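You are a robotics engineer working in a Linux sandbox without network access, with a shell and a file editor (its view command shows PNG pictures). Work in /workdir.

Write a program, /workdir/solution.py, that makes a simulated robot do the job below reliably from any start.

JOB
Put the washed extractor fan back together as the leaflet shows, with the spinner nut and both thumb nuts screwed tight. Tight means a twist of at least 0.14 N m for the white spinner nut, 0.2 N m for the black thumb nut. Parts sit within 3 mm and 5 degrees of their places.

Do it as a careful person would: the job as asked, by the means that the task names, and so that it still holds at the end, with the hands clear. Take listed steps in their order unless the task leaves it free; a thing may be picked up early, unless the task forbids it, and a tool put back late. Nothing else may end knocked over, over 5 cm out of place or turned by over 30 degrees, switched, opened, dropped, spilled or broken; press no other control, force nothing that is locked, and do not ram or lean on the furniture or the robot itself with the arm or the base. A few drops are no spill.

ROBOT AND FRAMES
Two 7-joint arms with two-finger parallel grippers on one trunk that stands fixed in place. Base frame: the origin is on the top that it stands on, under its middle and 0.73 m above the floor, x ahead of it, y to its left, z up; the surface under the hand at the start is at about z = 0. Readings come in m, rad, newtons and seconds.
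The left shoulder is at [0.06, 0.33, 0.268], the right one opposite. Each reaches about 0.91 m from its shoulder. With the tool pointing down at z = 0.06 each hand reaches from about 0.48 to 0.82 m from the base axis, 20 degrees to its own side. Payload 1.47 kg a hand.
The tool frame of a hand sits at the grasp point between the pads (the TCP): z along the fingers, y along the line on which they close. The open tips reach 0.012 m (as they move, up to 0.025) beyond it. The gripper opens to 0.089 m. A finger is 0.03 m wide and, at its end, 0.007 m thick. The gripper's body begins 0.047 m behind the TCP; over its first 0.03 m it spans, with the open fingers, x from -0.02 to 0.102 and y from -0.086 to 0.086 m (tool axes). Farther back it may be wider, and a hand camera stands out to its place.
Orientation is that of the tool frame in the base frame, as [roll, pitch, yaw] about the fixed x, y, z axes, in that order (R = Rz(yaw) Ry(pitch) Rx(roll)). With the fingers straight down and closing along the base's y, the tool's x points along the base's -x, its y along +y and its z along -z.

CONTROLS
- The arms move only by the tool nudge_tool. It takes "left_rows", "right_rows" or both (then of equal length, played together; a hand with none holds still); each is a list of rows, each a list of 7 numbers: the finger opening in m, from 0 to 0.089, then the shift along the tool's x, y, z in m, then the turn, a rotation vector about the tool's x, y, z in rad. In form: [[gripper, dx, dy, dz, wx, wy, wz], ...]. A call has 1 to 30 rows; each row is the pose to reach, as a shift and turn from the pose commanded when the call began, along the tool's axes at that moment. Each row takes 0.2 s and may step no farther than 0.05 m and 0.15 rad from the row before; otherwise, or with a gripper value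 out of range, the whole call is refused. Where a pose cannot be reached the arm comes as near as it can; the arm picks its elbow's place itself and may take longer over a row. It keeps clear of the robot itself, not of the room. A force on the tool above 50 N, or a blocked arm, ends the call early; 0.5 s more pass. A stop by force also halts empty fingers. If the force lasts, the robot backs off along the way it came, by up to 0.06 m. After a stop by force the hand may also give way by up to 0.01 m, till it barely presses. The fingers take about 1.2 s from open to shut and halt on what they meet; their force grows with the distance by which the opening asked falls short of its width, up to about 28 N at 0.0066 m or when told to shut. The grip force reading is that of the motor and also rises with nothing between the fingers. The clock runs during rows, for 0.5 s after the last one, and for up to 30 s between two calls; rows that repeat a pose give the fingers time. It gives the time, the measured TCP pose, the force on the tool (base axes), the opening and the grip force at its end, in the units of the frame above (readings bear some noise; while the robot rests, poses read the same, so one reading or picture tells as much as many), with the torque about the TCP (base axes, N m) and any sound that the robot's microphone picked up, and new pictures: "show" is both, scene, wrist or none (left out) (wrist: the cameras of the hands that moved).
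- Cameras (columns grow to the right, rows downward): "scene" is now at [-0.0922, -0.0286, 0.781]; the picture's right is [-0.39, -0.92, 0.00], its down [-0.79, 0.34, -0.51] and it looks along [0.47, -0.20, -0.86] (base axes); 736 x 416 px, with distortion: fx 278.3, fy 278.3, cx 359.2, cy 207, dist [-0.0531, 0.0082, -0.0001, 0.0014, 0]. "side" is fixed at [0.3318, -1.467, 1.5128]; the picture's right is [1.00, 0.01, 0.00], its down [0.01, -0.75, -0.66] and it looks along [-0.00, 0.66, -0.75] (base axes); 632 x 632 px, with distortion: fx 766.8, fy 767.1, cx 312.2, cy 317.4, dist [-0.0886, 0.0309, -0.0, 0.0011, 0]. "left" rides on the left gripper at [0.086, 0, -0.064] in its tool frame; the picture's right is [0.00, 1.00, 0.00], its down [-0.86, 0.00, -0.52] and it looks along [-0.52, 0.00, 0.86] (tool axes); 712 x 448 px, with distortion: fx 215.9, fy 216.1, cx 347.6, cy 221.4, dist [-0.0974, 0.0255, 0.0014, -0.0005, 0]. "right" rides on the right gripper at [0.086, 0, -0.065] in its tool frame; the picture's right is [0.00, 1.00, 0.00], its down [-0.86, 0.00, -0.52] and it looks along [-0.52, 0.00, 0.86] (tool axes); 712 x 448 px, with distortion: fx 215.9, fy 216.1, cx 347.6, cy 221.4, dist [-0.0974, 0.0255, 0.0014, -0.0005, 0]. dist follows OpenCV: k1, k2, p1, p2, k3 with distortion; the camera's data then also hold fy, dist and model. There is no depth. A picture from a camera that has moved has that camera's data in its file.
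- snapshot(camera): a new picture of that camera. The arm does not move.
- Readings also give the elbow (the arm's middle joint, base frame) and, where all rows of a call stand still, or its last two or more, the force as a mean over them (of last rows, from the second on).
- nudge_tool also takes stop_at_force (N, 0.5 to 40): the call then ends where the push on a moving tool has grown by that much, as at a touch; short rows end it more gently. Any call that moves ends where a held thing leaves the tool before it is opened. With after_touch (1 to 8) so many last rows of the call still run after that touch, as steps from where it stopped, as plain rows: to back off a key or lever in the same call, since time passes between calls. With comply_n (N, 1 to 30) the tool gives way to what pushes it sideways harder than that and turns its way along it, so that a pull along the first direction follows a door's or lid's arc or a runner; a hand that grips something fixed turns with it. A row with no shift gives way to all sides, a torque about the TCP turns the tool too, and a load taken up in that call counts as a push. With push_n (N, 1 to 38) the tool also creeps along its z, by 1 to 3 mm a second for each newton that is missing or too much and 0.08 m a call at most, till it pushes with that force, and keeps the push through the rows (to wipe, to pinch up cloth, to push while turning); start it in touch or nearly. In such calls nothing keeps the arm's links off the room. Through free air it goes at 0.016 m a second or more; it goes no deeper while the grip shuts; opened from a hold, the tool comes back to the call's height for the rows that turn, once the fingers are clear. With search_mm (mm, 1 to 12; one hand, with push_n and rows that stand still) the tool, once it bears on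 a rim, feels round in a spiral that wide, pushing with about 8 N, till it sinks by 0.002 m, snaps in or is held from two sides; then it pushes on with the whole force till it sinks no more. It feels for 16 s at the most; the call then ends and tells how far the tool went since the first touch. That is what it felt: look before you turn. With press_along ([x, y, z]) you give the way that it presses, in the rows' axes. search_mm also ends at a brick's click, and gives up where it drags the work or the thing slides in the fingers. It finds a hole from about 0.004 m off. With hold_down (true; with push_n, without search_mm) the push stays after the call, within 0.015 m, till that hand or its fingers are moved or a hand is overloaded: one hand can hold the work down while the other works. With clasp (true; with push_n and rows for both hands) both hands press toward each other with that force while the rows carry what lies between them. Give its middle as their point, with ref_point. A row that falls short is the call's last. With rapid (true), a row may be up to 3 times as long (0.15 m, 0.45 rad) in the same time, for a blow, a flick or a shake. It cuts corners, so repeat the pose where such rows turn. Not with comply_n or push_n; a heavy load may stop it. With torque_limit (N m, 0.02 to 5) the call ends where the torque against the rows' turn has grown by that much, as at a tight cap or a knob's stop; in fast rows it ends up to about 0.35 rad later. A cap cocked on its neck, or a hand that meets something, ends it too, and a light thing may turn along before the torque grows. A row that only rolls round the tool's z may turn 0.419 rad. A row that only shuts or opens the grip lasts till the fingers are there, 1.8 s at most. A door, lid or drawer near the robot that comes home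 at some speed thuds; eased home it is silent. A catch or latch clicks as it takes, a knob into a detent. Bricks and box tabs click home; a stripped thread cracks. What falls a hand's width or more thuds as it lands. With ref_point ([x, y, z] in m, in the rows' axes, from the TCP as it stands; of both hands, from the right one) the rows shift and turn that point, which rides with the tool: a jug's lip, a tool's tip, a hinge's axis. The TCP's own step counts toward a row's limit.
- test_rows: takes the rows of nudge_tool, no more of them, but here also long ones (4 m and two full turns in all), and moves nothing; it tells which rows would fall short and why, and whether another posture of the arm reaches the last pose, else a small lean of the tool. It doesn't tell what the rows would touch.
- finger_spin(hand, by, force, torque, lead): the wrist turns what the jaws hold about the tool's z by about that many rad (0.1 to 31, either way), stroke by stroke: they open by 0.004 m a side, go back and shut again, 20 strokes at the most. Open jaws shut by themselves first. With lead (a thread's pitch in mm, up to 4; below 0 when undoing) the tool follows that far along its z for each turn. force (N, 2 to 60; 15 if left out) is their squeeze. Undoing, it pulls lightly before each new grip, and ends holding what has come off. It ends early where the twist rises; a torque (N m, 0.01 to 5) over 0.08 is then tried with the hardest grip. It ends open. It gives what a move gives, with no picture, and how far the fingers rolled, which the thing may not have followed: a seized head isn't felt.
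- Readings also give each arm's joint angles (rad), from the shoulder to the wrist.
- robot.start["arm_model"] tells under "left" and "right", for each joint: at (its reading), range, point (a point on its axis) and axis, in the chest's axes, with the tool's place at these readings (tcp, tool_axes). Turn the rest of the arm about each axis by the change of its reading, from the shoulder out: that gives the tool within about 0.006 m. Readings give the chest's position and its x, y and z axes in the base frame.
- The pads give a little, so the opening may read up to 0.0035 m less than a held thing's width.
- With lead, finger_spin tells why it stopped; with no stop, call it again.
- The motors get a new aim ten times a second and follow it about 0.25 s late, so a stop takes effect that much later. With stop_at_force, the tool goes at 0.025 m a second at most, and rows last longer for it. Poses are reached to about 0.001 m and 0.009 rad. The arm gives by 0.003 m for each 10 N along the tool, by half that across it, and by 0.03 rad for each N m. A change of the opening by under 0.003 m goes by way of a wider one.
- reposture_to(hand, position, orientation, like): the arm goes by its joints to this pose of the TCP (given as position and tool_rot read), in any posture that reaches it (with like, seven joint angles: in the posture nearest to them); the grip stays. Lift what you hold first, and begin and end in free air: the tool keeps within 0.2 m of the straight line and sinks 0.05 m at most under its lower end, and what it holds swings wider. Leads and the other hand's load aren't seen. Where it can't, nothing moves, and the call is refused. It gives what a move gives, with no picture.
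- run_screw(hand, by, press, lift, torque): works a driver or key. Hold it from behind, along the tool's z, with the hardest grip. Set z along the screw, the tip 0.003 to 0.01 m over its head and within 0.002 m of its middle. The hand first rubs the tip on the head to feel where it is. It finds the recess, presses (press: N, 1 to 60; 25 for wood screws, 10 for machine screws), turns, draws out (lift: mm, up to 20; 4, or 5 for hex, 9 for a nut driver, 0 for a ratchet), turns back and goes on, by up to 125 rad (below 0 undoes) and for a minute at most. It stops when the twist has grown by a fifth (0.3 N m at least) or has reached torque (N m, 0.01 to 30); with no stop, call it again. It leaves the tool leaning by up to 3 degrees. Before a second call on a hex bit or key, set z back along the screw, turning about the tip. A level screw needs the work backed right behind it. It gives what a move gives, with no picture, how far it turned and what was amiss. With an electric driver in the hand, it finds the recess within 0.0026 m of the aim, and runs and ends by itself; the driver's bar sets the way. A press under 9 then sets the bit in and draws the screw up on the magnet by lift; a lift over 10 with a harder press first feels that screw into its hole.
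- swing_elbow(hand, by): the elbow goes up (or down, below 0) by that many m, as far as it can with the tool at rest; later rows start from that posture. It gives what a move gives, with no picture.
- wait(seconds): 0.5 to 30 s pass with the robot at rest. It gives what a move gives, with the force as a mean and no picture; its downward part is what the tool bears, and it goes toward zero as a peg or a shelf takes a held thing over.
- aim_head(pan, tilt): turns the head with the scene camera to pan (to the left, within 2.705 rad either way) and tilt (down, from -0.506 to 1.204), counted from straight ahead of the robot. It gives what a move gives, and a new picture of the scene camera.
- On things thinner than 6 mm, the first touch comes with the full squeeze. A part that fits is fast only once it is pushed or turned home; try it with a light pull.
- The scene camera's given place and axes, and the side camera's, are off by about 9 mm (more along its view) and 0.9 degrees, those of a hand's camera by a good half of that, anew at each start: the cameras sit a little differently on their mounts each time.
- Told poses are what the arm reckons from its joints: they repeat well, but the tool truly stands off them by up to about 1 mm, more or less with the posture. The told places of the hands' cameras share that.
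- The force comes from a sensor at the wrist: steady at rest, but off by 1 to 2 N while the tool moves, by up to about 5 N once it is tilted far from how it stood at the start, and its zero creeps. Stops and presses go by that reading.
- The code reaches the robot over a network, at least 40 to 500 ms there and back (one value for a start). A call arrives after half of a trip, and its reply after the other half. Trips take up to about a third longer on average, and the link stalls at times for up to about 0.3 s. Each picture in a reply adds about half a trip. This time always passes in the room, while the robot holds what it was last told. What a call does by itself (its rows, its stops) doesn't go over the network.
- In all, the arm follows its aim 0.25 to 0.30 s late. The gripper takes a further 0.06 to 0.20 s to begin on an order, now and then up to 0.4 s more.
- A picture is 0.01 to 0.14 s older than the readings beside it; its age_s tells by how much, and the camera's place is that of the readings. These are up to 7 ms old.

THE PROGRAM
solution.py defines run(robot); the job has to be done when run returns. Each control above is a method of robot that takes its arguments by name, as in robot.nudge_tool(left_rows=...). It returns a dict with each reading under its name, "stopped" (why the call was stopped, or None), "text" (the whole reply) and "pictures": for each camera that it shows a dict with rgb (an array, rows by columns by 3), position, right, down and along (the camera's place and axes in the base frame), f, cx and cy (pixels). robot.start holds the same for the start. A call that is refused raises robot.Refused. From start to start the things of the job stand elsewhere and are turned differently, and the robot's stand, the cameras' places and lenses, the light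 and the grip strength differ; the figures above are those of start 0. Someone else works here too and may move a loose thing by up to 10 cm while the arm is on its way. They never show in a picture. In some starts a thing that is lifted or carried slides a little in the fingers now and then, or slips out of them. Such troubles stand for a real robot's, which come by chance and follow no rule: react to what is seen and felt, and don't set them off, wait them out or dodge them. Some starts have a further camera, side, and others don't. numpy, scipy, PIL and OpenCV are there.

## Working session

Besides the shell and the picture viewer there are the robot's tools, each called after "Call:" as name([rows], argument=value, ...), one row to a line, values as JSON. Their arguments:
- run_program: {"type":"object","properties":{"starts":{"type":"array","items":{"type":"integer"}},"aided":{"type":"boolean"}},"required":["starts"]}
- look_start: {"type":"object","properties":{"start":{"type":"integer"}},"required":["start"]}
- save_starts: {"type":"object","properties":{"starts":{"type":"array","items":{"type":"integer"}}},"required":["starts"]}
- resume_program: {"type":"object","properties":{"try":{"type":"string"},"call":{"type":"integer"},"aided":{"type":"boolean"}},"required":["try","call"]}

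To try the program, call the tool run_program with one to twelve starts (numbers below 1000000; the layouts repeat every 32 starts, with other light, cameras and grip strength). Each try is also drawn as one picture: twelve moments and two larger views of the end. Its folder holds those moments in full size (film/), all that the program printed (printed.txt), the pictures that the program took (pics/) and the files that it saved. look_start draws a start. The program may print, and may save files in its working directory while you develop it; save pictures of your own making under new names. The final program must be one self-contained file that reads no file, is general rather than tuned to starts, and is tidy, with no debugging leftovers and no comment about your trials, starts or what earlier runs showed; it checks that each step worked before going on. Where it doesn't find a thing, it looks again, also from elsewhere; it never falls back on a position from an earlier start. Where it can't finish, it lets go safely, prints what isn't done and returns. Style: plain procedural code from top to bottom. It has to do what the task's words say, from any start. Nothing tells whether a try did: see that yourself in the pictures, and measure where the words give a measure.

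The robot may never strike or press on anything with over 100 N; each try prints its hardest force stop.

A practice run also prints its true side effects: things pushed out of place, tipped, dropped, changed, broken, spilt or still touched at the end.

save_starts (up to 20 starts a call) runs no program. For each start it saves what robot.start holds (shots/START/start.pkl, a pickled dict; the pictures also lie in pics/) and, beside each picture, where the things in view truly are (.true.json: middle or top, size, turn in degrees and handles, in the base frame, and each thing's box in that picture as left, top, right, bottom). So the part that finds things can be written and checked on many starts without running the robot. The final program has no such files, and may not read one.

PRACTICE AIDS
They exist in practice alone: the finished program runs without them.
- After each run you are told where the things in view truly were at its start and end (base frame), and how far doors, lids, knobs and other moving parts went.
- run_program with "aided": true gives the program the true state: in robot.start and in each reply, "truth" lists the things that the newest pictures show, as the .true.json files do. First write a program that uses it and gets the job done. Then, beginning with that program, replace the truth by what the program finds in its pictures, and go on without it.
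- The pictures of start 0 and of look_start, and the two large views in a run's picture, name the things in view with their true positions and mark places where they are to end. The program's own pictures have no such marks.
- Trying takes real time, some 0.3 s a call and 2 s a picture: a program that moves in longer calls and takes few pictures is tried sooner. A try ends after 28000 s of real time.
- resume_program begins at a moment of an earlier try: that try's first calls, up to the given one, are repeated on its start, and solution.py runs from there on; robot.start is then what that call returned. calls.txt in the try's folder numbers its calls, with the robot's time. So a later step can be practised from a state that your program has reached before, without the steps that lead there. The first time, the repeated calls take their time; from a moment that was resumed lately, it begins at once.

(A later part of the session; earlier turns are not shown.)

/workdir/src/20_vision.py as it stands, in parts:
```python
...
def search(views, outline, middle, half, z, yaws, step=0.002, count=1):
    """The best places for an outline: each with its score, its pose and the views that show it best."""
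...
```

```bash
cd /workdir && cat src/60_fit.py src/main_full.py src/debug.py; cat tools/full.sh tools/build.sh tools/lg.sh tools/sub.py
```

```text
# ------------------------------------------------------------------- fitting

def track(view, part=None, pose=None):
    """Fits the fan, as far as a part does not hide it, to a view; tells whether it is where it was."""
    outline = FAN.outline
    if part:
        outline = outline[~hidden_by(part, pose, camera_of(view)[:3, 3], apply(FAN.pose, outline[:, :3]))]
    seen, share = refine([view], outline, FAN.pose)
    dbg("  track", mm(seen), round(share, 2), len(outline), "truth", tr("frame"))
    if share > 0.4:
        FAN.pose = seen
    return share > 0.4


def seek_fan(robot, part, held, seat):
    """Looks for the fan from high up, where it has been moved."""
    hand = part.hand
    for x, y in ((0.0, -0.12), (-0.05, 0.0), (0.05, -0.2)):
        go(robot, hand, upright(*FAN.pose[:2, 3] + [x, y], 0.24, yaw_of(seat)) @ np.linalg.inv(held))
        view = look(robot, hand)
        yaws = yaw_of(FAN.pose) + np.arange(-0.6, 0.6, 0.03)
        old, FAN.pose = FAN.pose, search([view], FAN.outline[::2], FAN.pose[:2, 3], 0.13, 0.0, yaws)[0][1]
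        if track(view, part, view["tool"] @ held):
            return
        FAN.pose = old
    raise Trouble("the fan is not to be found")


def slat_in_hand(view, held):
    """How a slat lies in the fingers, by where its cream colour ends, and whether its far end agrees."""
    view = {**view, "gap": 0.012}   # the far end shows between the fingers
    pose, share = refine([view], SLAT_SIDES, view["tool"] @ held, (0, 0.003, 0, 0, 0, 0.003), (6, 3, 2))
    xs = np.arange(0.068, 0.108, 0.00025)
    colours = sample(view["image"], project(view, apply(pose, grid(xs, [-0.001, 0, 0.001], [TAB_TOP])))[None])
    colours = colours.reshape(3, -1, 3).mean(0)
    steps = np.convolve(colours @ CREAM / (colours.mean(1) + 60), np.repeat([-1, 1], 14), "valid") / 14
    slide = xs[steps.argmax() + 14] - 0.088
    pose = pose @ shift(slide)
    far = find_edges(view, SLAT_FAR_END, pose, 4)
    level = abs(slide) < 0.003 and len(far["rows"]) > 1 and abs(np.median(edge_errors(view, pose, far, 0))) < 2.2
    if FORCE_SQUARE: level = False; FORCE_SQUARE.clear()
    dbg("  in hand", mm6(np.linalg.inv(view["tool"] @ held) @ pose), round(share, 2), level, "step", round(steps.max(), 3), np.round(edge_errors(view, pose, far, 0), 1), "nominal", mm(view["tool"] @ held), "truth", tr("slat", pose), "gap", gap_of("right"))
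    return np.linalg.inv(view["tool"]) @ pose, level


def in_hand(view, part, held):
    """How the part really lies in the fingers, and whether that is sure enough to go on with."""
    if part.name == "slat":
        return slat_in_hand(view, held)
    pivot = np.linalg.inv(held) @ shift(z=TIP - 0.005)
    least = find_edges(view, part.outline, view["tool"] @ held, 2)["seen"]
    swings = [(0, 0)]
    if part.play[4]:
        swings += [(roll, pitch) for roll in {0, 4 * part.play[3]} for pitch in np.arange(-0.15, 0.16, 0.05)]
    fits = []
    for roll, pitch in swings:
        for x in np.arange(-0.012, 0.0121, 0.003):
            start = view["tool"] @ held @ pivot @ shift(x) @ turn(roll, pitch) @ np.linalg.inv(pivot)
            pose, share = refine([view], part.outline, start, part.play, (6, 3, 1.5, 1.5), pivot, least)
            slid = as_step(np.linalg.inv(view["tool"] @ held @ pivot) @ pose @ pivot)
            fits.append((share - 6 * np.linalg.norm(slid[:3]) - 0.8 * abs(slid[4]), share, pose, slid))
        merit, share, pose, slid = max(fits, key=lambda fit: fit[0])
        if merit > 0.7 and np.linalg.norm(slid[:3]) < 0.003 and abs(slid[4]) < 0.03:
            break
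    dbg("  in hand", mm6(from_step(slid)), round(share, 2), share > 0.45, "nominal", mm(view["tool"] @ held), "truth", tr(part.name, pose), "gap", gap_of(part.hand))
    return (np.linalg.inv(view["tool"]) @ pose, True) if share > 0.45 else (held, False)


def bring_over(robot, part, seat, wary):
    """Carries a part to above its seat and has a look at both; wide parts are held aside for that."""
    arm = ARM[part.hand]
    aside = shift(y=-np.copysign(part.aside, seat[1, 3]), z=part.entry + 0.018 + part.aside / 3)
    for _ in range(3):
        go(robot, part.hand, FAN.pose @ aside @ seat @ np.linalg.inv(arm["held"]))
        expect_held(part)
        view = look(robot, part.hand)
        arm["held"], sure = in_hand(view, part, arm["held"])
        if track(view, part, view["tool"] @ arm["held"]):
            if wary and not sure:
                raise Trouble(f"the {part.name} has slid in the fingers")
            return
        seek_fan(robot, part, arm["held"], seat)
    raise Trouble("the fan does not stay put")


def settle(robot, hand, tool, points):
    """Works the tool to a pose as closely as the joints allow, judged at the given points of it."""
    play(robot, hand, line(ARM[hand]["aim"], tool, 0.015))
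    for _ in range(2):
        if np.linalg.norm((apply(tool, points) - apply(tool_of(hand), points))[:, :2], axis=1).max() < 0.0008:
            break
        play(robot, hand, [ARM[hand]["aim"] @ from_step(0.6 * as_step(np.linalg.inv(tool_of(hand)) @ tool))])


def lower_into(robot, part, seat):
    """Lowers a part, feeling for the way where it catches; tells whether it came near enough to its seat."""
    hand, held, enough = part.hand, ARM[part.hand]["held"], part.thread + 0.002

    def above():
        return (tool_of(hand) @ held)[2, 3] - seat[2, 3]

    def press(rows, **options):
        down = [float(v) for v in -ARM[hand]["aim"][2, :3]]
        play(robot, hand, [ARM[hand]["aim"]] * rows, press_along=down, **options)
        expect_held(part)

    settle(robot, hand, shift(z=part.entry + 0.008) @ seat @ np.linalg.inv(held),
           apply(held, np.outer([1, -1], part.end)))
    searches = [2.0, 3.5]
    force = 3.0
    while searches:
        feel_to(robot, hand, shift(z=-above() - 0.002) @ ARM[hand]["aim"], force)
        dbg("  lowered", round(above() * 1000, 1), status(hand))
        expect_held(part)
        while searches and above() > enough:
            before = above()
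            press(6, push_n=4)
            dbg("  pushed", round(above() * 1000, 1), status(hand))
            if above() > max(before - 0.0015, enough):
                press(3, push_n=6, search_mm=searches.pop(0))
                dbg("  searched", round(above() * 1000, 1), status(hand), went()[:90])
            if enough + 0.006 < above() < before - 0.0015:
                force = 5.0
                break
        if above() <= enough:
            return True
    return False


def start_thread(robot, part, seat):
    """Gives a nut its first turn and tries it with a light pull; gives the place of its axis."""
    hand, held = part.hand, ARM[part.hand]["held"]
    axis = shift(*(seat[:2, 3] + (tool_of(hand) @ held)[:2, 3]) / 2)
    play(robot, hand, [axis @ turn(z=-0.125 * k) @ np.linalg.inv(axis) @ ARM[hand]["aim"] for k in range(1, 17)],
         push_n=3)
    dbg("  turned", mm(tool_of(hand) @ held), status(hand))
    caught = feel_to(robot, hand, shift(z=0.004) @ ARM[hand]["aim"], 2.5)
    dbg("  pulled", mm(tool_of(hand) @ held), status(hand))
    if not caught:
        raise Trouble(f"the {part.name} has not caught its thread")
    return axis[:2, 3]


def screw_down(robot, part, axis, seat):
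    """Spins a started nut down till the twist has twice risen to the torque."""
    hand = part.hand
    grip(robot, hand, part.width + 0.010)
    settle(robot, hand, pointing_down(*axis, seat[2, 3] + part.spin_at + TIP, yaw_of(tool_of(hand))), np.zeros((1, 3)))
    tight = 0
    if NOSPIN and part.name == "thumb nut": return
    for _ in range(8):
        LAST.update(robot.finger_spin(hand=hand, by=31, force=15, torque=part.torque, lead=0.01))
        ARM[hand].update(aim=tool_of(hand), gap=gap_of(hand))
        dbg("  spun", status(hand), went())
        tight = tight + 1 if "rose to the torque" in str(LAST["stopped"]) else 0
        if tight == 2:
            return
    raise Trouble(f"the {part.name} does not come tight")


def check_seat(robot, part, seat):
    """Looks whether a part that was let go lies in its seat."""
    hand = part.hand
    over = lifted(ARM[hand]["aim"], max(tool_of(hand)[2, 3] + 0.04, 0.13))
    go(robot, hand, shift(x=0.06 * (part.name == "slat")) @ over, height=over[2, 3])
    view = look(robot, hand)
    if part.name != "panel":
        track(view, part, FAN.pose @ seat)
    leeway = (0, 0, 0.01, 0, 0, 0) if part.turns > 2 else (0.0005, 0.0003, 0.01, 0.03 * (part.name != "slat"), 0.03, 0.003)
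    pose, share = refine([view], part.outline, FAN.pose @ seat, leeway)
    dbg("  check", mm6(np.linalg.inv(FAN.pose @ seat) @ pose), round(share, 2), "truth", tr(part.name, pose))
    if seat[2, 3] >= RIM_TOP:
        covered = hidden_by(part, seat, apply(seat, [0, 0, 9.0]), FAN.outline[:, :3] * [1, 1, 0])
        FAN.outline = np.vstack([FAN.outline[~covered], placed(part.outline[::1 + (part.name == "slat")], *seat[:3, 3], yaw_of(seat))])
        FAN.top = 0.118


def square_slat(robot, part):
    """Stands the held slat on the panel's margin and takes a new grip on it there."""
    hand, hold = part.hand, hold_of(part)
    pose = FAN.pose @ upright(0.1, 0, RIM_TOP + PLATE_TOP, -np.pi / 2)
    go(robot, hand, shift(z=0.03) @ pose @ np.linalg.inv(ARM[hand]["held"]))
    feel_to(robot, hand, pose @ hold @ shift(x=(np.linalg.inv(pose) @ tool_of(hand))[0, 3]), 3.0)
    expect_held(part)
    grip(robot, hand, 0.008)
    feel_to(robot, hand, pose @ hold)
    grip(robot, hand, 0.0)
    ARM[hand]["held"] = np.linalg.inv(hold)
    dbg("  squared", status(hand))


def install(robot, name, seat):
    """Fetches a part and fits it at a seat that is given in the frame's axes."""
    part, hint, doubts = PARTS[name], None, 0
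    hand = part.hand
    _tag[0] = name
    for attempt in range(7):
        try:
            dbg("INSTALL", name, attempt)
            if holding(part) and name == "slat":
                square_slat(robot, part)
            elif holding(part):
                hint = set_down(robot, part)
            if not holding(part):
                pick(robot, part, *locate(robot, part, hint))
            if ARM[hand]["held"][2, 2] > -0.998:
                continue
            doubts += 1
            bring_over(robot, part, seat, doubts % 2)
            place = FAN.pose @ seat
            if not lower_into(robot, part, place) and not part.thread:
                raise Trouble(f"the {part.name} does not go into its place")
            if part.thread:
                screw_down(robot, part, start_thread(robot, part, place), place)
            else:
                grip(robot, hand, part.opening)
            return check_seat(robot, part, seat)
        except Trouble as trouble:
            print(f"{trouble}; trying again")
            hint = tool_of(hand) @ shift(z=TIP)
            dbg("TROUBLE", trouble, status(hand))
            rise(robot, hand)
            look(robot, hand)
            dbg("  then", tr(name))
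            if "not to be found" in str(trouble) or "come tight" in str(trouble): break
    if DEV_SKIP and name != "panel" and not holding(part): return
    raise Trouble(f"the {name} is not in place")


# ------------------------------------------------------------------- the job

def assemble(robot, first=0):
    def step(k):
        if k >= first: checkpoint(str(k))
        return k >= first
    if step(0):
        for hand in HANDS:
            park(robot, hand)
        calibrate(robot, "right")
    if step(1): install(robot, "collar", upright(0, 0, MOTOR_TOP))
    if step(2): install(robot, "propeller", upright(0, 0, 0.040))
    if step(3): install(robot, "spinner nut", upright(0, 0, 0.066, 0.8))
    if step(4): install(robot, "oil trap", upright(POCKET_X, 0, POCKET_FLOOR, np.pi / 2))
    if step(5):
        park(robot, "right")
        calibrate(robot, "left")
    if step(6):
        install(robot, "panel", upright(0, 0, RIM_TOP))
        park(robot, "left")
    for k in range(7):
        if step(7 + k): install(robot, "slat", upright((3 - k) * SLOT_PITCH, 0, RIM_TOP + PLATE_TOP, -np.pi / 2))
    if step(14): park(robot, "right")
    for k, side in enumerate(HANDS):
        if step(15 + k): install(robot, "clamp bar", upright(0, SIDE[side] * STUD_Y, RIM_TOP + RAIL_TOP))
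    if step(17): park(robot, "left")
    for k, side in enumerate(HANDS):
        if step(18 + k): install(robot, "thumb nut", upright(0, SIDE[side] * STUD_Y, RIM_TOP + RAIL_TOP + BAR_TOP, 0.8))
    step(20)
    park(robot, "right")


RESUME = None
NOSPIN = True
FORCE_SQUARE = [1]
DEV_SKIP = True


def run(robot):
    robot = _Proxy(robot)
    LAST.update(robot.start)
    for hand in HANDS:
        ARM[hand].update(aim=tool_of(hand), gap=WIDE_OPEN)
    if RESUME: restore(robot, f'{RESUME[0]}/ck_{RESUME[1]}')
    try:
        assemble(robot, RESUME[1] if RESUME else 0)
    except Trouble as trouble:
        print("Not done:", trouble)


import pickle as _pk, time as _tm, copy as _cp
np.set_printoptions(suppress=True, linewidth=200)
_views = []
_look = look
def look(robot, hand):
    v = _look(robot, hand)
    _views.append({**{k: x for k, x in v.items() if k != 'image'}, 'mount': MOUNT[hand].copy(), 't': LAST['time_s'], 'tag': _tag[0], 'call': _count[0]})
    _pk.dump(_views, open('views.pkl', 'wb'))
    return v
_tag = ['']
_count = [0]
_truth = {}
_log = open('log.txt', 'w')
def dbg(*a):
    print(f"[{LAST.get('time_s', 0):.0f} c{_count[0]} v{len(_views) - 1}]", *a, file=_log, flush=True)
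def mm(T):
    return np.round(np.r_[T[:3, 3] * 1000, np.degrees(yaw_of(T))], 1)
def mm6(T):
    s = as_step(T)
    return np.round(np.r_[s[:3] * 1000, np.degrees(s[3:])], 1)
def truth(name):
    return [t for t in _truth.get('now', []) if name in t['name']]
def status(hand):
    return (f"{mm(tool_of(hand))} F{np.round(LAST[hand + '_ft_force'], 1)} M{np.round(LAST[hand + '_moment'], 2)} "
            f"gap {gap_of(hand) * 1000:.1f} grip {LAST[hand + '_grip_force']} stop {str(LAST.get('stopped'))[:60]}")
class _Proxy:
    def __init__(self, robot):
        self._r = robot; self.start = robot.start; self.Refused = robot.Refused
        self._calls = open('calls_full.txt', 'w')
        _truth['now'] = robot.start.get('truth', [])
    def __getattr__(self, name):
        def call(**kw):
            try:
                out = getattr(self._r, name)(**kw)
            except self.Refused as e:
                print(_count[0], name, 'REFUSED', e, kw, file=self._calls, flush=True); raise
            _count[0] += 1
            if out.get('truth'): _truth['now'] = out['truth']
            short = {k: (f'{len(v)} rows, last {np.round(v[-1], 4)}' if k.endswith('_rows') else v) for k, v in kw.items()}
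            print('##', _count[0], name, short, '\n', out.get('text', '') if name != 'snapshot' else '', file=self._calls, flush=True)
            return out
        return call
def checkpoint(name, **more):
    _pk.dump({'MOUNT': MOUNT, 'ARM': ARM, 'JOB': globals().get('JOB', {}), 'FAN': vars(FAN), 'TAKEN': TAKEN, 'SURVEYS': {h: [{**v, 'image': v['image'].astype(np.float16)} for v in vs] for h, vs in SURVEYS.items()}, 'count': _count[0], 'LAST': {k: v for k, v in LAST.items() if k != 'pictures'}, **more}, open(f'ck_{name}.pkl', 'wb'))
    dbg('checkpoint', name)
def restore(robot, path):
    import glob
    s = _pk.load(open(glob.glob('/workdir/runs/' + path + '.pkl')[0], 'rb'))
    MOUNT.update(s['MOUNT']); ARM.update(s['ARM']); globals().setdefault('JOB', {}).update(s['JOB']); _count[0] = s['count']
    vars(FAN).update(s['FAN']); TAKEN.extend(s['TAKEN']); SURVEYS.update({h: [{**v, 'image': v['image'].astype(np.float32)} for v in vs] for h, vs in s['SURVEYS'].items()})
    LAST.update(s['LAST']); LAST.update(robot.start)
    return s
def tr(name, pose=None):
    key = {'spinner nut': 'spinner', 'clamp bar': 'bar', 'thumb nut': 'thumb', 'oil trap': 'oil'}.get(name, name)
    T = truth(key)
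    if pose is not None and T: T = [min(T, key=lambda t: np.linalg.norm(np.array(t['centre']) - pose[:3, 3]))]
    return [([round(c * 1000) for c in t['centre'][:2]], [round(c * 1000) for c in t['foot_top_z']], t['yaw'] + 90, t['tilt']) for t in T]
def went():
    skip = ('time_s', 'left_', 'right_', 'chest', 'head pan', 'right joints', 'left joints')
    return ' | '.join(l for l in LAST['text'].split('\n') if not l.startswith(skip))
#!/bin/bash
# full.sh [RUN STEP]
cd /workdir
if [ -n "$1" ]; then sed "s/^RESUME = None/RESUME = ('$1', $2)/" src/main_full.py > /tmp/_m.py; grep "checkpoint $2\$" runs/$1/log.txt; else cp src/main_full.py /tmp/_m.py; fi
tools/build.sh /tmp/_m.py
#!/bin/bash
# build.sh main_file [nodebug]
cd /workdir
if [ -z "$2" ]; then cat src/[0-9]*.py src/debug.py $1 > solution.py; else cat src/[0-9]*.py $1 > solution.py; fi
python3 -c "import ast;ast.parse(open('solution.py').read())"
#!/bin/bash
d=$(ls -d /workdir/runs/$1* | head -1)
grep -v 'checkpoint\|likely\|  spot' $d/log.txt | sed 's/np.float64//g; s/stop stopped in row/stop/; s/(right hand)//g; s/(left hand)//g; s/the [a-z]* tool went since the first touch//; s/| stopped.*//; s/: the force on the tool chang.*/force/; s/ stop None//; s/ grip [0-9.]*//; s/ M\[[^]]*\]//; s/  */ /g; s/\[ /[/g; s/ \]/]/g; s/, /,/g' | cut -c1-${2:-220}; cat $d/printed.txt
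def sub(f,a,b):
    f='/workdir/src/'+f; s=open(f).read(); assert s.count(a)==1,(f,a,s.count(a)); open(f,'w').write(s.replace(a,b))
def setfn(f,name,new):
    import re
    f='/workdir/src/'+f; s=open(f).read(); i=s.index('def '+name+'('); m=re.search(r'\n\n\n(?=\S)',s[i:]); j=i+m.start() if m else len(s.rstrip('\n'))
    open(f,'w').write(s[:i]+new.strip('\n')+s[j:])
```

```bash
cd /workdir; cat tools/off.py tools/show.py; ls runs | tail -20; ls tools; cp -r src src_028
```

```text
## Context 4: slat_in_hand (cream step) ok. Flat slat plan: right grips across width 45 mm off centre, hand-over at 45 deg leans to left hand, left installs it
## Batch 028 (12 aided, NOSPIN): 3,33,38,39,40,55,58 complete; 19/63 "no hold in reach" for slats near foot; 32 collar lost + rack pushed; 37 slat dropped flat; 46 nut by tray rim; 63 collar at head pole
import glob,json,pickle,numpy as np,cv2,sys,os
np.set_printoptions(suppress=True,linewidth=200)
exec(''.join(open(f).read() for f in sorted(glob.glob('/workdir/src/[0-9]*.py'))))
def dbg(*a): print(*a)
def mm6(T): return np.round(as_step(T)*[1000,1000,1000,57.3,57.3,57.3],1)
def mm(T): return np.round(np.r_[T[:3,3]*1000,np.degrees(yaw_of(T))],1)
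def load_run(d):
    d=sorted(glob.glob(f'/workdir/runs/{d}*'))[0]
    V=pickle.load(open(d+'/views.pkl','rb'))
    fs=[f for f in sorted(glob.glob(d+'/pics/*.json'),key=lambda f:int(os.path.basename(f).split('_')[0])) if ('left' in f or 'right' in f) and 'true' not in f]
    J=[(f,json.load(open(f))) for f in fs]
    k=0
    for v in V:
        while not(v['hand'] in os.path.basename(J[k][0]) and np.allclose(J[k][1]['position'],v['told'][:3,3],atol=2e-5)): k+=1
        v['file']=J[k][0].replace('.json','.png'); k+=1
        v['rgb']=cv2.imread(v['file'])[:,:,::-1].copy()
        v['image']=cv2.GaussianBlur(v['rgb'].astype(np.float32),(0,0),0.6)
        MOUNT[v['hand']]=v['mount']
    return V
def true_things(start):
    th={}
    for f in glob.glob(f'/workdir/shots/{start%32}/pics/*.true.json'):
        for t in json.load(open(f))['things']: th[(t['name'],tuple(t['centre']))]=t
    return list(th.values())
def save(name,rgb): cv2.imwrite(name,np.ascontiguousarray(np.clip(rgb,0,255).astype(np.uint8)[:,:,::-1]))
def tile(ims,cols):
    H=max(i.shape[0] for i in ims);W=max(i.shape[1] for i in ims)
    ims=[cv2.copyMakeBorder(np.clip(i,0,255).astype(np.uint8),0,H-i.shape[0],0,W-i.shape[1],0) for i in ims]
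    while len(ims)%cols: ims.append(ims[0]*0)
    return np.vstack([np.hstack(ims[i:i+cols]) for i in range(0,len(ims),cols)])
def draw(v,outline=None,pose=None,sc=1.0,text=None,im=None):
    if im is None: im=cv2.resize(v['rgb'],None,fx=sc,fy=sc,interpolation=cv2.INTER_CUBIC if sc>=1 else cv2.INTER_AREA)
    if outline is not None:
        P=apply(pose,outline[:,:3]); uv=(project(v,P)+.5)*sc-.5; ok=in_sight(v,P)
        for (a,b),o in zip(uv,ok):
            if abs(a)<5000 and abs(b)<5000: cv2.circle(im,(int(round(a)),int(round(b))),0 if sc<2 else 1,(255,0,0) if o else (0,0,255),-1)
    if text is not None: cv2.putText(im,str(text),(3,14),0,0.5,(255,255,0),1)
    return im
FORCE_SQUARE=[]
def tri(obs):
    "obs: [(view,(u,v))]"
    r=least_squares(lambda p: np.concatenate([project(v,p)-np.array(uv) for v,uv in obs]),np.r_[camera_of(obs[0][0])[:2,3],0.0])
    return np.round(r.x*1000,1),np.round(abs(r.fun).max(),1)
def onz(v,uv,z):
    r=least_squares(lambda p: project(v,np.r_[p,z])-np.array(uv),camera_of(v)[:2,3]); return np.round(r.x*1000,1)
import sys
exec(open('/workdir/tools/off.py').read())
run=sys.argv[1]; V=load_run(run)
idx=eval(sys.argv[2]) if len(sys.argv)>2 and sys.argv[2]!='-' else range(len(V))
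sc=float(sys.argv[3]) if len(sys.argv)>3 else 1.0
cols=int(sys.argv[4]) if len(sys.argv)>4 else 2
crop=eval(sys.argv[5]) if len(sys.argv)>5 else None
ims=[]
for i in idx:
    v=dict(V[i])
    if crop: v['rgb']=v['rgb'][crop[1]:crop[3],crop[0]:crop[2]]
    ims.append(draw(v,sc=sc,text=f"{i} {v['tag']}"))
save('/workdir/v/a.png',tile(ims,cols))
024_start19
024_start26
025_start4
026_start4
027_start1
027_start12
027_start19
027_start3
028_start19
028_start3
028_start32
028_start33
028_start37
028_start38
028_start39
028_start40
028_start46
028_start55
028_start58
028_start63
ba.py
build.sh
cal0_left.npy
cal0_right.npy
cam.py
dev.sh
full.sh
geo.py
leaf.py
lg.sh
lib0.py
log.sh
m1.py
m2.py
m3.py
mont.py
off.py
show.py
sub.py
summ.py
t_inhand.py
```

View /workdir/start0/pics/000_scene.png

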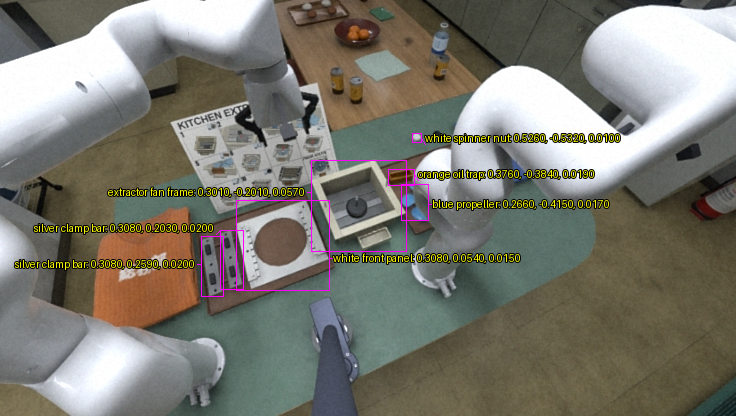

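View /workdir/start0/pics/000_side.png

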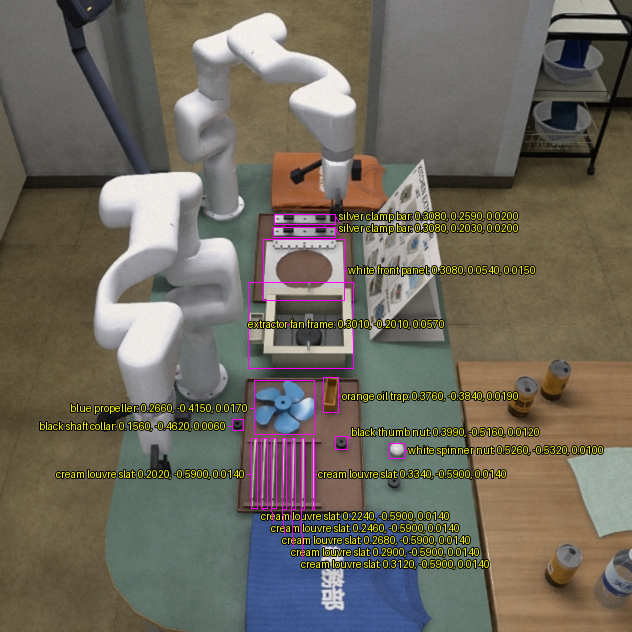

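```bash
cd /workdir && for d in runs/028_* runs/027_*; do awk -v d=$(basename $d) '/INSTALL/{n=$5} /in hand/{print d, n, $0}' $d/log.txt; done | sed 's/np.float64//g; s/  */ /g; s/\[ /[/g' | python3 -c "
import sys,re
n=0
for l in sys.stdin:
    m=re.search(r'in hand \[([^\]]*)\]',l); v=[float(x) for x in m.group(1).split()]
    n+=1
    if max(map(abs,v[:3]))>2.9 or max(map(abs,v[3:]))>2 or 'False' in l: print(l.strip()[:260])
print(n)"; tools/lg.sh 028_start32 200 | head -30
```

```text
028_start19 slat [533 c183 v54] in hand [0.5 -0.2 0. 0. -0. 0.5] 0.84 False step 0.141 [0.4 0.4 0.3 0.2] nominal [394.2 99.7 115.4 -90.4] truth [([395, 99], [116, 135], -1.0, 0)] gap 0.004
028_start19 clamp [1102 c392 v150] in hand [-1.6 0.8 0.6 4.3 -0.7 0.5] 0.91 True nominal [330.3 47.1 146.1 -0. ] truth [([329, 47], [144, 162], 180.0, 2)] gap 0.014
028_start3 slat [475 c171 v48] in hand [0.5 0.6 -0. 0. 0. -0.1] 0.88 False step 0.141 [0.7 0.7 0.7 0.7] nominal [393.5 -199.5 114.4 -90. ] truth [([393, -201], [115, 134], 0.0, 0)] gap 0.0038
028_start32 slat [612 c240 v82] in hand [1. 0.9 0. -0. -0. -0.4] 0.91 False step 0.152 [1.8 1.8 1.8 1.8] nominal [388.2 -200.1 114.8 -90.3] truth [([389, -201], [116, 135], 0.0, 0)] gap 0.0041
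028_start32 slat [660 c265 v88] in hand [1.7 1.1 0. -0. -0. -0.6] 0.88 False step 0.15 [] nominal [369.2 -200.3 115.8 -90.3] truth [([370, -202], [123, 142], 0.0, 0)] gap 0.0041
028_start32 clamp [1167 c495 v168] in hand [-1.1 0.3 0.7 2.4 -0.8 0.4] 0.7 True nominal [323.9 -253.6 145.8 0.4] truth [([324, -254], [145, 161], 0.0, 0)] gap 0.014
028_start33 slat [462 c169 v47] in hand [1. -1. 0. 0. 0. -0.2] 0.97 False step 0.134 [-0.1 -0. -0. -0. ] nominal [446.9 48.9 115.5 -90.3] truth [([447, 49], [115, 134], 0.0, 0)] gap 0.004
028_start37 slat [510 c181 v50] in hand [0.7 -0.1 -0. -0. 0. -0.2] 0.94 False step 0.143 [-0.1 -0.1 -0.1 -0.2] nominal [395.8 -199.6 116.7 -90.3] truth [([395, -199], [116, 135], 0.0, 0)] gap 0.004
028_start37 thumb [1023 c436 v119] in hand [-0.6 2. 0. 0. 0. -0. ] 0.43 False nominal [331.1 -102.8 131. 45.3] truth [([329, -298], [108, 123], 78.0, 0)] gap 0.026
028_start38 slat [496 c169 v45] in hand [0.2 -0.3 -0. -0. -0. 0. ] 0.54 False step 0.127 [] nominal [395.1 -199.4 115.8 -90.1] truth [([395, -198], [116, 135], 0.0, 0)] gap 0.0041
028_start38 slat [506 c178 v47] in hand [0. -0.6 -0. 0. -0. 0. ] 0.61 False step 0.134 [] nominal [393.4 -201.8 116.4 -89.6] truth [([393, -200], [117, 136], 0.0, 0)] gap 0.0041
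028_start38 slat [539 c194 v51] in hand [0.2 -0.6 0. -0. 0. -0. ] 0.5 False step 0.138 [] nominal [373. -202.6 116.4 -89.9] truth [([373, -202], [116, 136], 0.0, 0)] gap 0.0041
028_start38 slat [550 c203 v53] in hand [0.2 -0.4 0. 0. 0. 0. ] 0.57 False step 0.132 [] nominal [372.1 -201.7 115.7 -90.1] truth [([372, -200], [116, 135], 0.0, 0)] gap 0.0041
028_start38 slat [584 c219 v57] in hand [-0.2 -0.8 0. 0. 0. 0. ] 0.5 False step 0.131 [] nominal [350.7 -202.2 116.7 -90.1] truth [([350, -201], [116, 135], 0.0, 0)] gap 0.0041
028_start38 slat [595 c228 v59] in hand [-1. -0.5 0. -0. 0. -0. ] 0.54 False step 0.121 [] nominal [350.6 -201.6 115.9 -90.1] truth [([350, -199], [116, 135], 0.0, 0)] gap 0.0041
028_start38 slat [631 c246 v63] in hand [0.5 -0.6 0. -0. -0. 0. ] 0.61 False step 0.134 [] nominal [329.3 -201.3 115.7 -89.6] truth [([329, -200], [115, 135], 0.0, 0)] gap 0.0041
028_start38 slat [642 c255 v65] in hand [0.7 -0.6 0. -0. 0. 0.1] 0.64 False step 0.123 [] nominal [328.7 -201.8 116.3 -89.6] truth [([328, -201], [116, 135], 0.0, 0)] gap 0.0041
028_start38 slat [674 c272 v69] in hand [0.2 -0.3 0. -0. 0. 0. ] 0.5 False step 0.129 [] nominal [306.3 -201.2 115.6 -89.9] truth [([306, -200], [116, 135], 0.0, 0)] gap 0.0041
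028_start38 slat [686 c281 v71] in hand [-2. -0.3 0. 0. -0. 0.1] 0.5 False step 0.125 [] nominal [306.4 -201.2 116. -90. ] truth [([306, -198], [116, 135], 0.0, 0)] gap 0.0041
028_start38 slat [716 c297 v75] in hand [0.5 -0.5 -0. -0. -0. -0.4] 0.5 False step 0.121 [] nominal [284.4 -201.6 115.8 -90. ] truth [([284, -201], [116, 135], 0.0, 0)] gap 0.0041
028_start38 slat [728 c306 v77] in hand [-0.5 -0.9 0. -0. 0. -0.5] 0.5 False step 0.12 [] nominal [285.6 -201.2 115.7 -89.8] truth [([285, -199], [115, 135], 0.0, 0)] gap 0.0041
028_start38 slat [768 c325 v81] in hand [0.5 -0.3 0. -0. -0. 0.1] 0.54 False step 0.135 [] nominal [262.3 -201.1 115.6 -89.8] truth [([262, -200], [116, 135], 0.0, 0)] gap 0.0041
028_start38 slat [780 c334 v83] in hand [-0.2 -1. 0. -0. 0. -0.1] 0.44 False step 0.125 [] nominal [262.5 -200.5 115.9 -89.3] truth [([262, -199], [113, 133], 1.0, 0)] gap 0.0041
028_start38 clamp [835 c357 v87] in hand [-0.3 -0.7 0.8 2.5 -0.4 0.1] 0.75 True nominal [329.9 -254.3 145.4 0.9] truth [([329, -254], [145, 162], 1.0, 0)] gap 0.0139
028_start39 collar [68 c41 v15] in hand [-0.8 0.2 0. 0. 0. -0. ] 0.42 False nominal [376.9 -199.1 94.2 -0.2] truth [([378, -199], [94, 106], -69.0, 0)] gap 0.0223
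028_start39 slat [510 c196 v59] in hand [0.5 -1.1 0. -0. 0. -0.3] 0.84 False step 0.126 [0.9 0.9 0.9 0.9] nominal [445.1 -200.8 115.9 -90.3] truth [([445, -202], [116, 135], 0.0, 0)] gap 0.0041
028_start39 clamp [786 c342 v93] in hand [-0.6 1.4 0.2 2.1 -0.4 0. ] 0.7 True nominal [377.8 -147.1 148.9 -0.1] truth [([377, -147], [148, 166], 0.0, 1)] gap 0.0139
028_start40 slat [585 c204 v53] in hand [0.5 0.5 0. -0. 0. -0.4] 0.78 False step 0.132 [0.1 0.2 0.3 0.4] nominal [444.5 50.6 115.4 -90.4] truth [([443, 51], [115, 134], 0.0, 0)] gap 0.0038
028_start40 slat [692 c255 v66] in hand [1.5 0.4 0. -0. 0. -0.4] 0.94 False step 0.128 [-2.8 -2.7 -2.7 -2.6] nominal [405.6 50.1 116.5 -90.4] truth [([404, 50], [114, 133], 0.0, 0)] gap 0.0038
028_start40 slat [738 c281 v72] in hand [0.5 1. 0. 0. -0. -0.4] 0.94 False step 0.126 [-4. -4. -4. -4.] nominal [382. 50.5 116. -89.9] truth [([381, 51], [113, 132], 0.0, 0)] gap 0.0038
028_start46 spinner [172 c102 v28] in hand [-3. 0.9 -0. 0. -0. -0. ] 0.56 True nominal [328.7 -201. 95.1 45.3] truth [([328, -202], [95, 115], -24.0, 0)] gap 0.0317
028_start46 slat [511 c198 v53] in hand [0.5 -0.9 0. 0. -0. 0.4] 0.66 False step 0.129 [0.1 0.1 0. -0.1] nominal [395. -202.2 115.1 -90.8] truth [([395, -202], [115, 134], -1.0, 0)] gap 0.004
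028_start46 slat [754 c316 v79] in hand [0.7 -0.2 0. 0. 0. -0.6] 0.75 False step 0.134 [-2.6 -2.5 -2.5 -2.6] nominal [263.3 -200.4 115.3 -90.8] truth [([263, -200], [113, 132], -1.0, 0)] gap 0.004
028_start46 clamp [806 c344 v85] in hand [-0.3 -0.4 1. 2.3 -2.7 0.5] 0.93 True nominal [327.5 -254.3 146.7 -0.8] truth [([327, -254], [140, 164], -1.0, 2)] gap 0.0141
028_start55 slat [552 c206 v58] in hand [0.2 0.9 0. -0. -0. 0.2] 0.91 False step 0.129 [0.5 0.5 0.5 0.5] nominal [443.8 50.1 115. -90.5] truth [([443, 50], [115, 134], 0.0, 0)] gap 0.0041
028_start55 clamp [877 c370 v98] in hand [-4.3 0.5 1.9 2.5 0.7 0.1] 0.68 True nominal [379.7 104.2 145. -0.4] truth [([381, 104], [145, 162], 0.0, 0)] gap 0.0139
028_start55 clamp [968 c397 v102] in hand [-0.3 -1.3 0.5 -9.2 -0.3 0. ] 0.69 True nominal [378.9 104.3 146.2 -0.6] truth [([380, 105], [146, 162], -1.0, 0)] gap 0.0139
028_start58 spinner [211 c102 v27] in hand [-3.2 1.2 0. -0. 0. -0. ] 0.71 True nominal [329.1 -200.5 94.9 46.2] truth [([328, -202], [95, 115], 211.0, 1)] gap 0.0316
028_start58 slat [578 c197 v52] in hand [0.7 -0.8 0. -0. 0. 0.3] 0.69 False step 0.136 [0.5 0.5 0.5 0.4] nominal [395.6 -200.2 115.5 -90.3] truth [([395, -200], [115, 135], 0.0, 0)] gap 0.004
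028_start63 slat [556 c227 v62] in hand [0.2 -0.2 0. -0. -0. 0.2] 0.5 False step 0.136 [0.4 0.5 0.6 0.6] nominal [394.1 0.3 115.3 -90.2] truth [([394, 1], [116, 135], 0.0, 0)] gap 0.004
028_start63 clamp [970 c411 v124] in hand [-0.4 -1.1 0.4 -2.5 -0.9 0.2] 0.75 True nominal [328.2 53.7 146.1 -0.2] truth [([328, 53], [146, 163], 0.0, 0)] gap 0.014
027_start19 panel [474 c159 v45] in hand [6.2 -0.2 -0. -0.2 -0.1 1.4] 0.3 free [6.4 -1.1 3.9 -1.6 -0. 1.4] 0.31 nominal [327.8 159.6 144.3 179.4] truth [([318, 159], [123, 180], 180.0, 7)] gap 0.034
027_start19 panel [527 c171 v47] in hand [3.1 -0.7 -0. -0.8 -3.3 0.8] 0.32 free [9.9 -0.6 -0.5 -0.1 -6.3 0.2] 0.68 nominal [330.3 160. 142.7 178.7] truth [([321, 160], [131, 179], 179.0, 6)] gap 0.034
027_start19 panel [577 c183 v49] in hand [3. 0. -0. -0.4 0.1 1.6] 0.25 free [2.3 -0.4 1.4 -1.2 -0.6 1.5] 0.25 nominal [327.5 159.7 142.3 -179.5] truth [([318, 160], [131, 178], 181.0, 6)] gap 0.034
027_start19 panel [628 c195 v51] in hand [3.1 -0.7 0. -0.7 -1.4 1.3] 0.25 free [3.3 0.1 -3.5 0.4 -3. 1. ] 0.33 nominal [327.2 159.7 141.5 -179.5] truth [([318, 159], [131, 177], 181.0, 6)] gap 0.034
027_start19 panel [679 c207 v53] in hand [2.1 0.1 0. -0.8 -2.7 1. ] 0.32 free [6.8 -0. 0.8 -0.6 -5.5 0.4] 0.44 nominal [328.6 158.2 143.9 -179.9] truth [([319, 158], [132, 179], 180.0, 6)] gap 0.034
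230
[48 c29 v12] frame right [323.2 -200.7 0. -0.3] [1.7 -2. 4.5 -0.3 0.6 0.3]
[48 c29 v12] INSTALL collar 0
[60 c33 v13] choice 0.66 [156.6 -461.8 2. -90.] [1.4 0. -28.5 -0. -8.6 -0.] of 151
[64 c35 v14] hover [156.9 -460.3 -1.3 -90.] 0.81 truth [([156,-462],[0,12],74.0,0)]
[67 c37 v14] TROUBLE a finger came down on something beside the collar [156.8 -466.1 52.7 -89.9] F[0.2 0. 0.2] gap 36.4
[69 c39 v15] then [([156,-462],[0,12],74.0,0)]
[69 c39 v15] INSTALL collar 1
[76 c42 v16] choice 0.82 [156.6 -461.8 2. 15.] [-1.5 0. -30.3 -0. -21.5 -0.] of 151
[84 c45 v17] hover [156.6 -461.2 -0.3 15.] 0.58 truth [([156,-462],[0,12],74.0,0)]
[87 c47 v17] TROUBLE a finger came down on something beside the collar [159.1 -460.8 42. 15.] F[-0.6 1. 2.1] gap 36.0 stop 6 force
[89 c49 v18] then [([156,-462],[0,12],74.0,0)]
[89 c49 v18] INSTALL collar 2
[98 c53 v19] choice 1.13 [156.9 -462. 2. -27.7] [-3.6 0. -28.5 -0. -8.6 -0.] of 151
[104 c55 v20] hover [156.7 -461.2 -0.5 -27.7] 0.83 truth [([156,-462],[0,12],74.0,0)]
[107 c57 v20] TROUBLE a finger came down on something beside the collar [158.4 -461.8 59.7 -27.7] F[0. -0.2 0.2] gap 35.6
[109 c59 v21] then [([156,-462],[0,12],74.0,0)]
[109 c59 v21] INSTALL collar 3
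[116 c62 v22] choice 1.61 [156.8 -461.8 2. -93.2] [6.4 0. -28.5 -0. -8.6 -0.] of 151
[120 c64 v23] hover [157. -460.3 -1.5 -93.2] 0.78 truth [([156,-462],[0,12],74.0,0)]
[131 c67 v23] shut [156.7 -468. 31.1 -92.6] F[0.2 0.6 3.5] gap 26.0
[132 c68 v23] TROUBLE the collar slipped out of the fingers [155.5 -472.9 67. -93.2] F[0.5 0.3 -4.4] gap 26.7
[134 c70 v24] then [([150,-485],[143,156],65.0,1)]
[134 c70 v24] INSTALL collar 4
[236 c127 v52] TROUBLE the collar is not to be found [545.1 77.5 174.7 -53.8] F[0.6 -0.3 0.2] gap 88.8
[238 c129 v53] then [([40,-425],[-5,27],110.0,90)]
[238 c129 v53] INSTALL propeller 0
[245 c132 v54] choice 0.93 [307.6 -437. 0.8 -156.2] [0. 0. -38.5 0. 0. 0.] of 163
[249 c134 v55] hover [307.4 -437.8 3.9 -156.2] 0.79 truth [([310,-438],[4,30],-1.0,0)]
[254 c137 v55] shut [308.1 -437.7 42.9 -156.2] F[0.2 0.4 1.6] gap 37.7
[262 c141 v56] in hand [1.9 0.6 -0. -0. -0. -0.] 0.79 True nominal [323.2 -200.7 95.3 -0.3] truth [([322,-200],[95,121],156.0,0)] gap 0.0372
```

```bash
cd /workdir && for d in runs/028_* runs/027_*; do awk -v d=$(basename $d) '/INSTALL/{n=$5} /lowered|pushed|searched/{print d, n, $4, $5}' $d/log.txt; done | python3 -c "
import sys,collections
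D=collections.defaultdict(list)
for l in sys.stdin:
    d,n,k,v=l.split()
    if k=='lowered' and not(D[n] and len(D[n][-1])>1 and float(D[n][-1][-1][1:])>8 ): D[n].append([])
    D[n][-1].append(k[0]+v)
for n in D: print(n,' | '.join(' '.join(x) for x in D[n]),'\n')"; grep -h "searched" runs/028_start{40,46,33}/log.txt | sed 's/.*stop/stop/' | cut -c1-200 | head -8
```

```text
collar l-0.0 | l45.6 p40.6 l37.8 p33.6 l8.9 p5.2 p1.1 | l0.0 | l48.1 p38.4 l0.1 | l-0.0 | l48.5 p39.4 l0.6 | l44.3 p44.2 s33.2 l-2.2 | l37.9 p28.6 l-0.3 | l-0.3 | l-0.2 | l-0.5 | l48.8 p29.9 p21.5 p15.6 p10.8 p7.7 p4.9 p1.7 | l0.2 

propeller l-0.0 | l26.3 p26.2 s0.1 | l-2.9 | l0.1 | l0.6 | l26.0 p21.6 l-0.1 | l0.1 | l36.7 p36.6 s-0.2 | l0.3 | l25.4 p18.0 l0.1 | l0.1 | l-2.2 | l-0.3 | l36.4 p25.8 p25.8 s-0.4 | l25.4 

spinner l10.5 p10.1 s7.6 | l9.1 | l7.9 | l8.0 | l7.5 | l11.0 p11.0 s8.1 l8.0 | l9.1 | l10.6 p7.8 | l10.4 p8.8 l10.5 p8.8 l7.7 | l9.9 p7.8 | l8.1 

oil l1.3 | l2.2 p2.0 | l12.1 p4.1 p-0.8 | l0.7 | l0.7 | l18.9 p18.0 s4.7 p4.3 s0.8 | l-0.4 | l2.1 p1.9 | l0.5 | l1.2 | l0.1 | l-0.3 | l11.5 p11.0 s1.3 | l0.2 

panel l1.3 | l0.3 | l-0.5 | l-0.3 | l0.3 | l0.4 | l0.5 | l0.7 | l0.8 | l1.2 | l29.6 p22.7 l0.3 | l0.3 | l0.2 | l34.3 p30.9 p30.9 s28.9 p29.1 s29.2 l29.2 p29.1 s29.5 p28.9 s28.7 l29.3 p29.2 s29.5 p29.1 s28.9 l29.5 p29.5 s28.5 p29.0 s28.7 l28.8 p28.7 s28.7 p29.3 s29.0 

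slat l7.4 p5.5 p0.0 | l-0.4 | l0.2 | l0.1 | l0.1 | l0.1 | l6.3 p-0.1 | l6.5 p-0.2 | l-0.5 | l-0.4 | l-0.6 | l5.9 p-0.7 | l-0.0 | l0.2 | l7.3 p0.3 | l7.1 p-0.1 | l7.8 p0.5 | l6.5 p-0.1 | l8.1 p2.8 p0.0 | l7.2 p0.1 | l7.4 p1.6 | l8.2 p7.2 s-0.2 | l6.7 p0.0 | l0.2 | l7.4 p0.2 | l-0.3 | l-0.7 | l0.2 | l0.1 | l0.2 | l8.2 p7.3 s-0.5 | l9.5 p2.1 p2.1 s1.5 | l0.2 | l-0.1 | l-0.1 | l-0.1 | l0.1 | l7.2 p0.2 | l-0.4 | l6.5 p-0.4 | l1.1 | l6.5 p-0.1 | l6.8 p4.2 p-0.5 | l7.3 p0.7 | l8.0 p1.1 | l9.2 p2.2 p2.2 s2.1 p1.9 | l7.7 p4.7 p0.0 | l7.2 p3.4 p-0.2 | l7.7 p6.3 s0.3 | l8.3 p7.5 s0.2 | l7.8 p7.6 s-0.5 | l8.7 p8.1 s1.5 | l8.2 p6.9 s-0.7 | l-0.5 | l-0.0 | l6.6 p-0.0 | l7.6 p0.2 | l7.0 p0.1 | l0.2 | l-0.2 | l-0.2 | l-0.3 | l-0.1 | l7.6 p3.7 p-0.2 | l7.3 p6.7 s-0.0 | l6.3 p-0.2 | l7.1 p0.1 | l7.0 p0.9 | l0.2 | l0.0 | l-0.2 | l7.0 p-0.2 | l7.7 p0.3 | l-0.1 | l7.8 p7.5 s-0.1 | l0.6 | l-2.1 | l7.4 p-0.0 | l8.3 p7.2 s-0.7 

clamp l-0.6 | l14.7 p14.6 s-2.3 | l-0.7 | l-0.7 | l13.9 p5.1 p0.3 | l-1.1 | l14.7 p14.7 s-2.4 | l15.1 p15.4 s-2.0 | l14.9 p7.5 p-0.5 | l15.1 p15.0 s-2.5 | l4.7 p-0.1 | l-1.2 | l0.1 | l7.4 p2.5 p-0.7 | l-1.2 | l6.7 p3.3 p0.4 | l0.2 | l-0.7 | l14.0 p3.4 p-0.4 | l14.4 p14.5 s14.2 p14.2 s14.2 l15.4 p15.0 s0.5 | l-1.1 | l-0.7 | l-0.8 | l-0.5 | l-0.1 | l-0.5 

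thumb l10.5 p6.5 | l9.8 p6.4 | l9.8 p4.9 | l10.5 p10.5 s4.9 | l5.8 | l10.1 p10.1 s4.8 | l10.9 p10.9 s5.1 | l10.2 p5.4 | l10.4 p10.4 s5.1 | l10.1 p5.2 | l10.4 p10.5 s5.0 | l9.5 p5.3 | l10.4 p7.3 | l11.0 p9.7 s5.6 | l7.4 | l10.8 p5.7 | l11.9 p12.2 s7.3 | l5.4 | l8.6 p5.3 | l5.5 | l5.3 | l10.3 p10.0 s5.1 | l5.2 | l10.3 p5.7 | l10.9 p10.9 s5.4 | l10.6 p7.0 

stopped in row 3 
stopped in row 3 (ri
stopped in row 3 
stopped in row 3 (r
stopped in row 3 (
stopped in row 3 
stopped in row 3 
stopped in row 3 (righ
```

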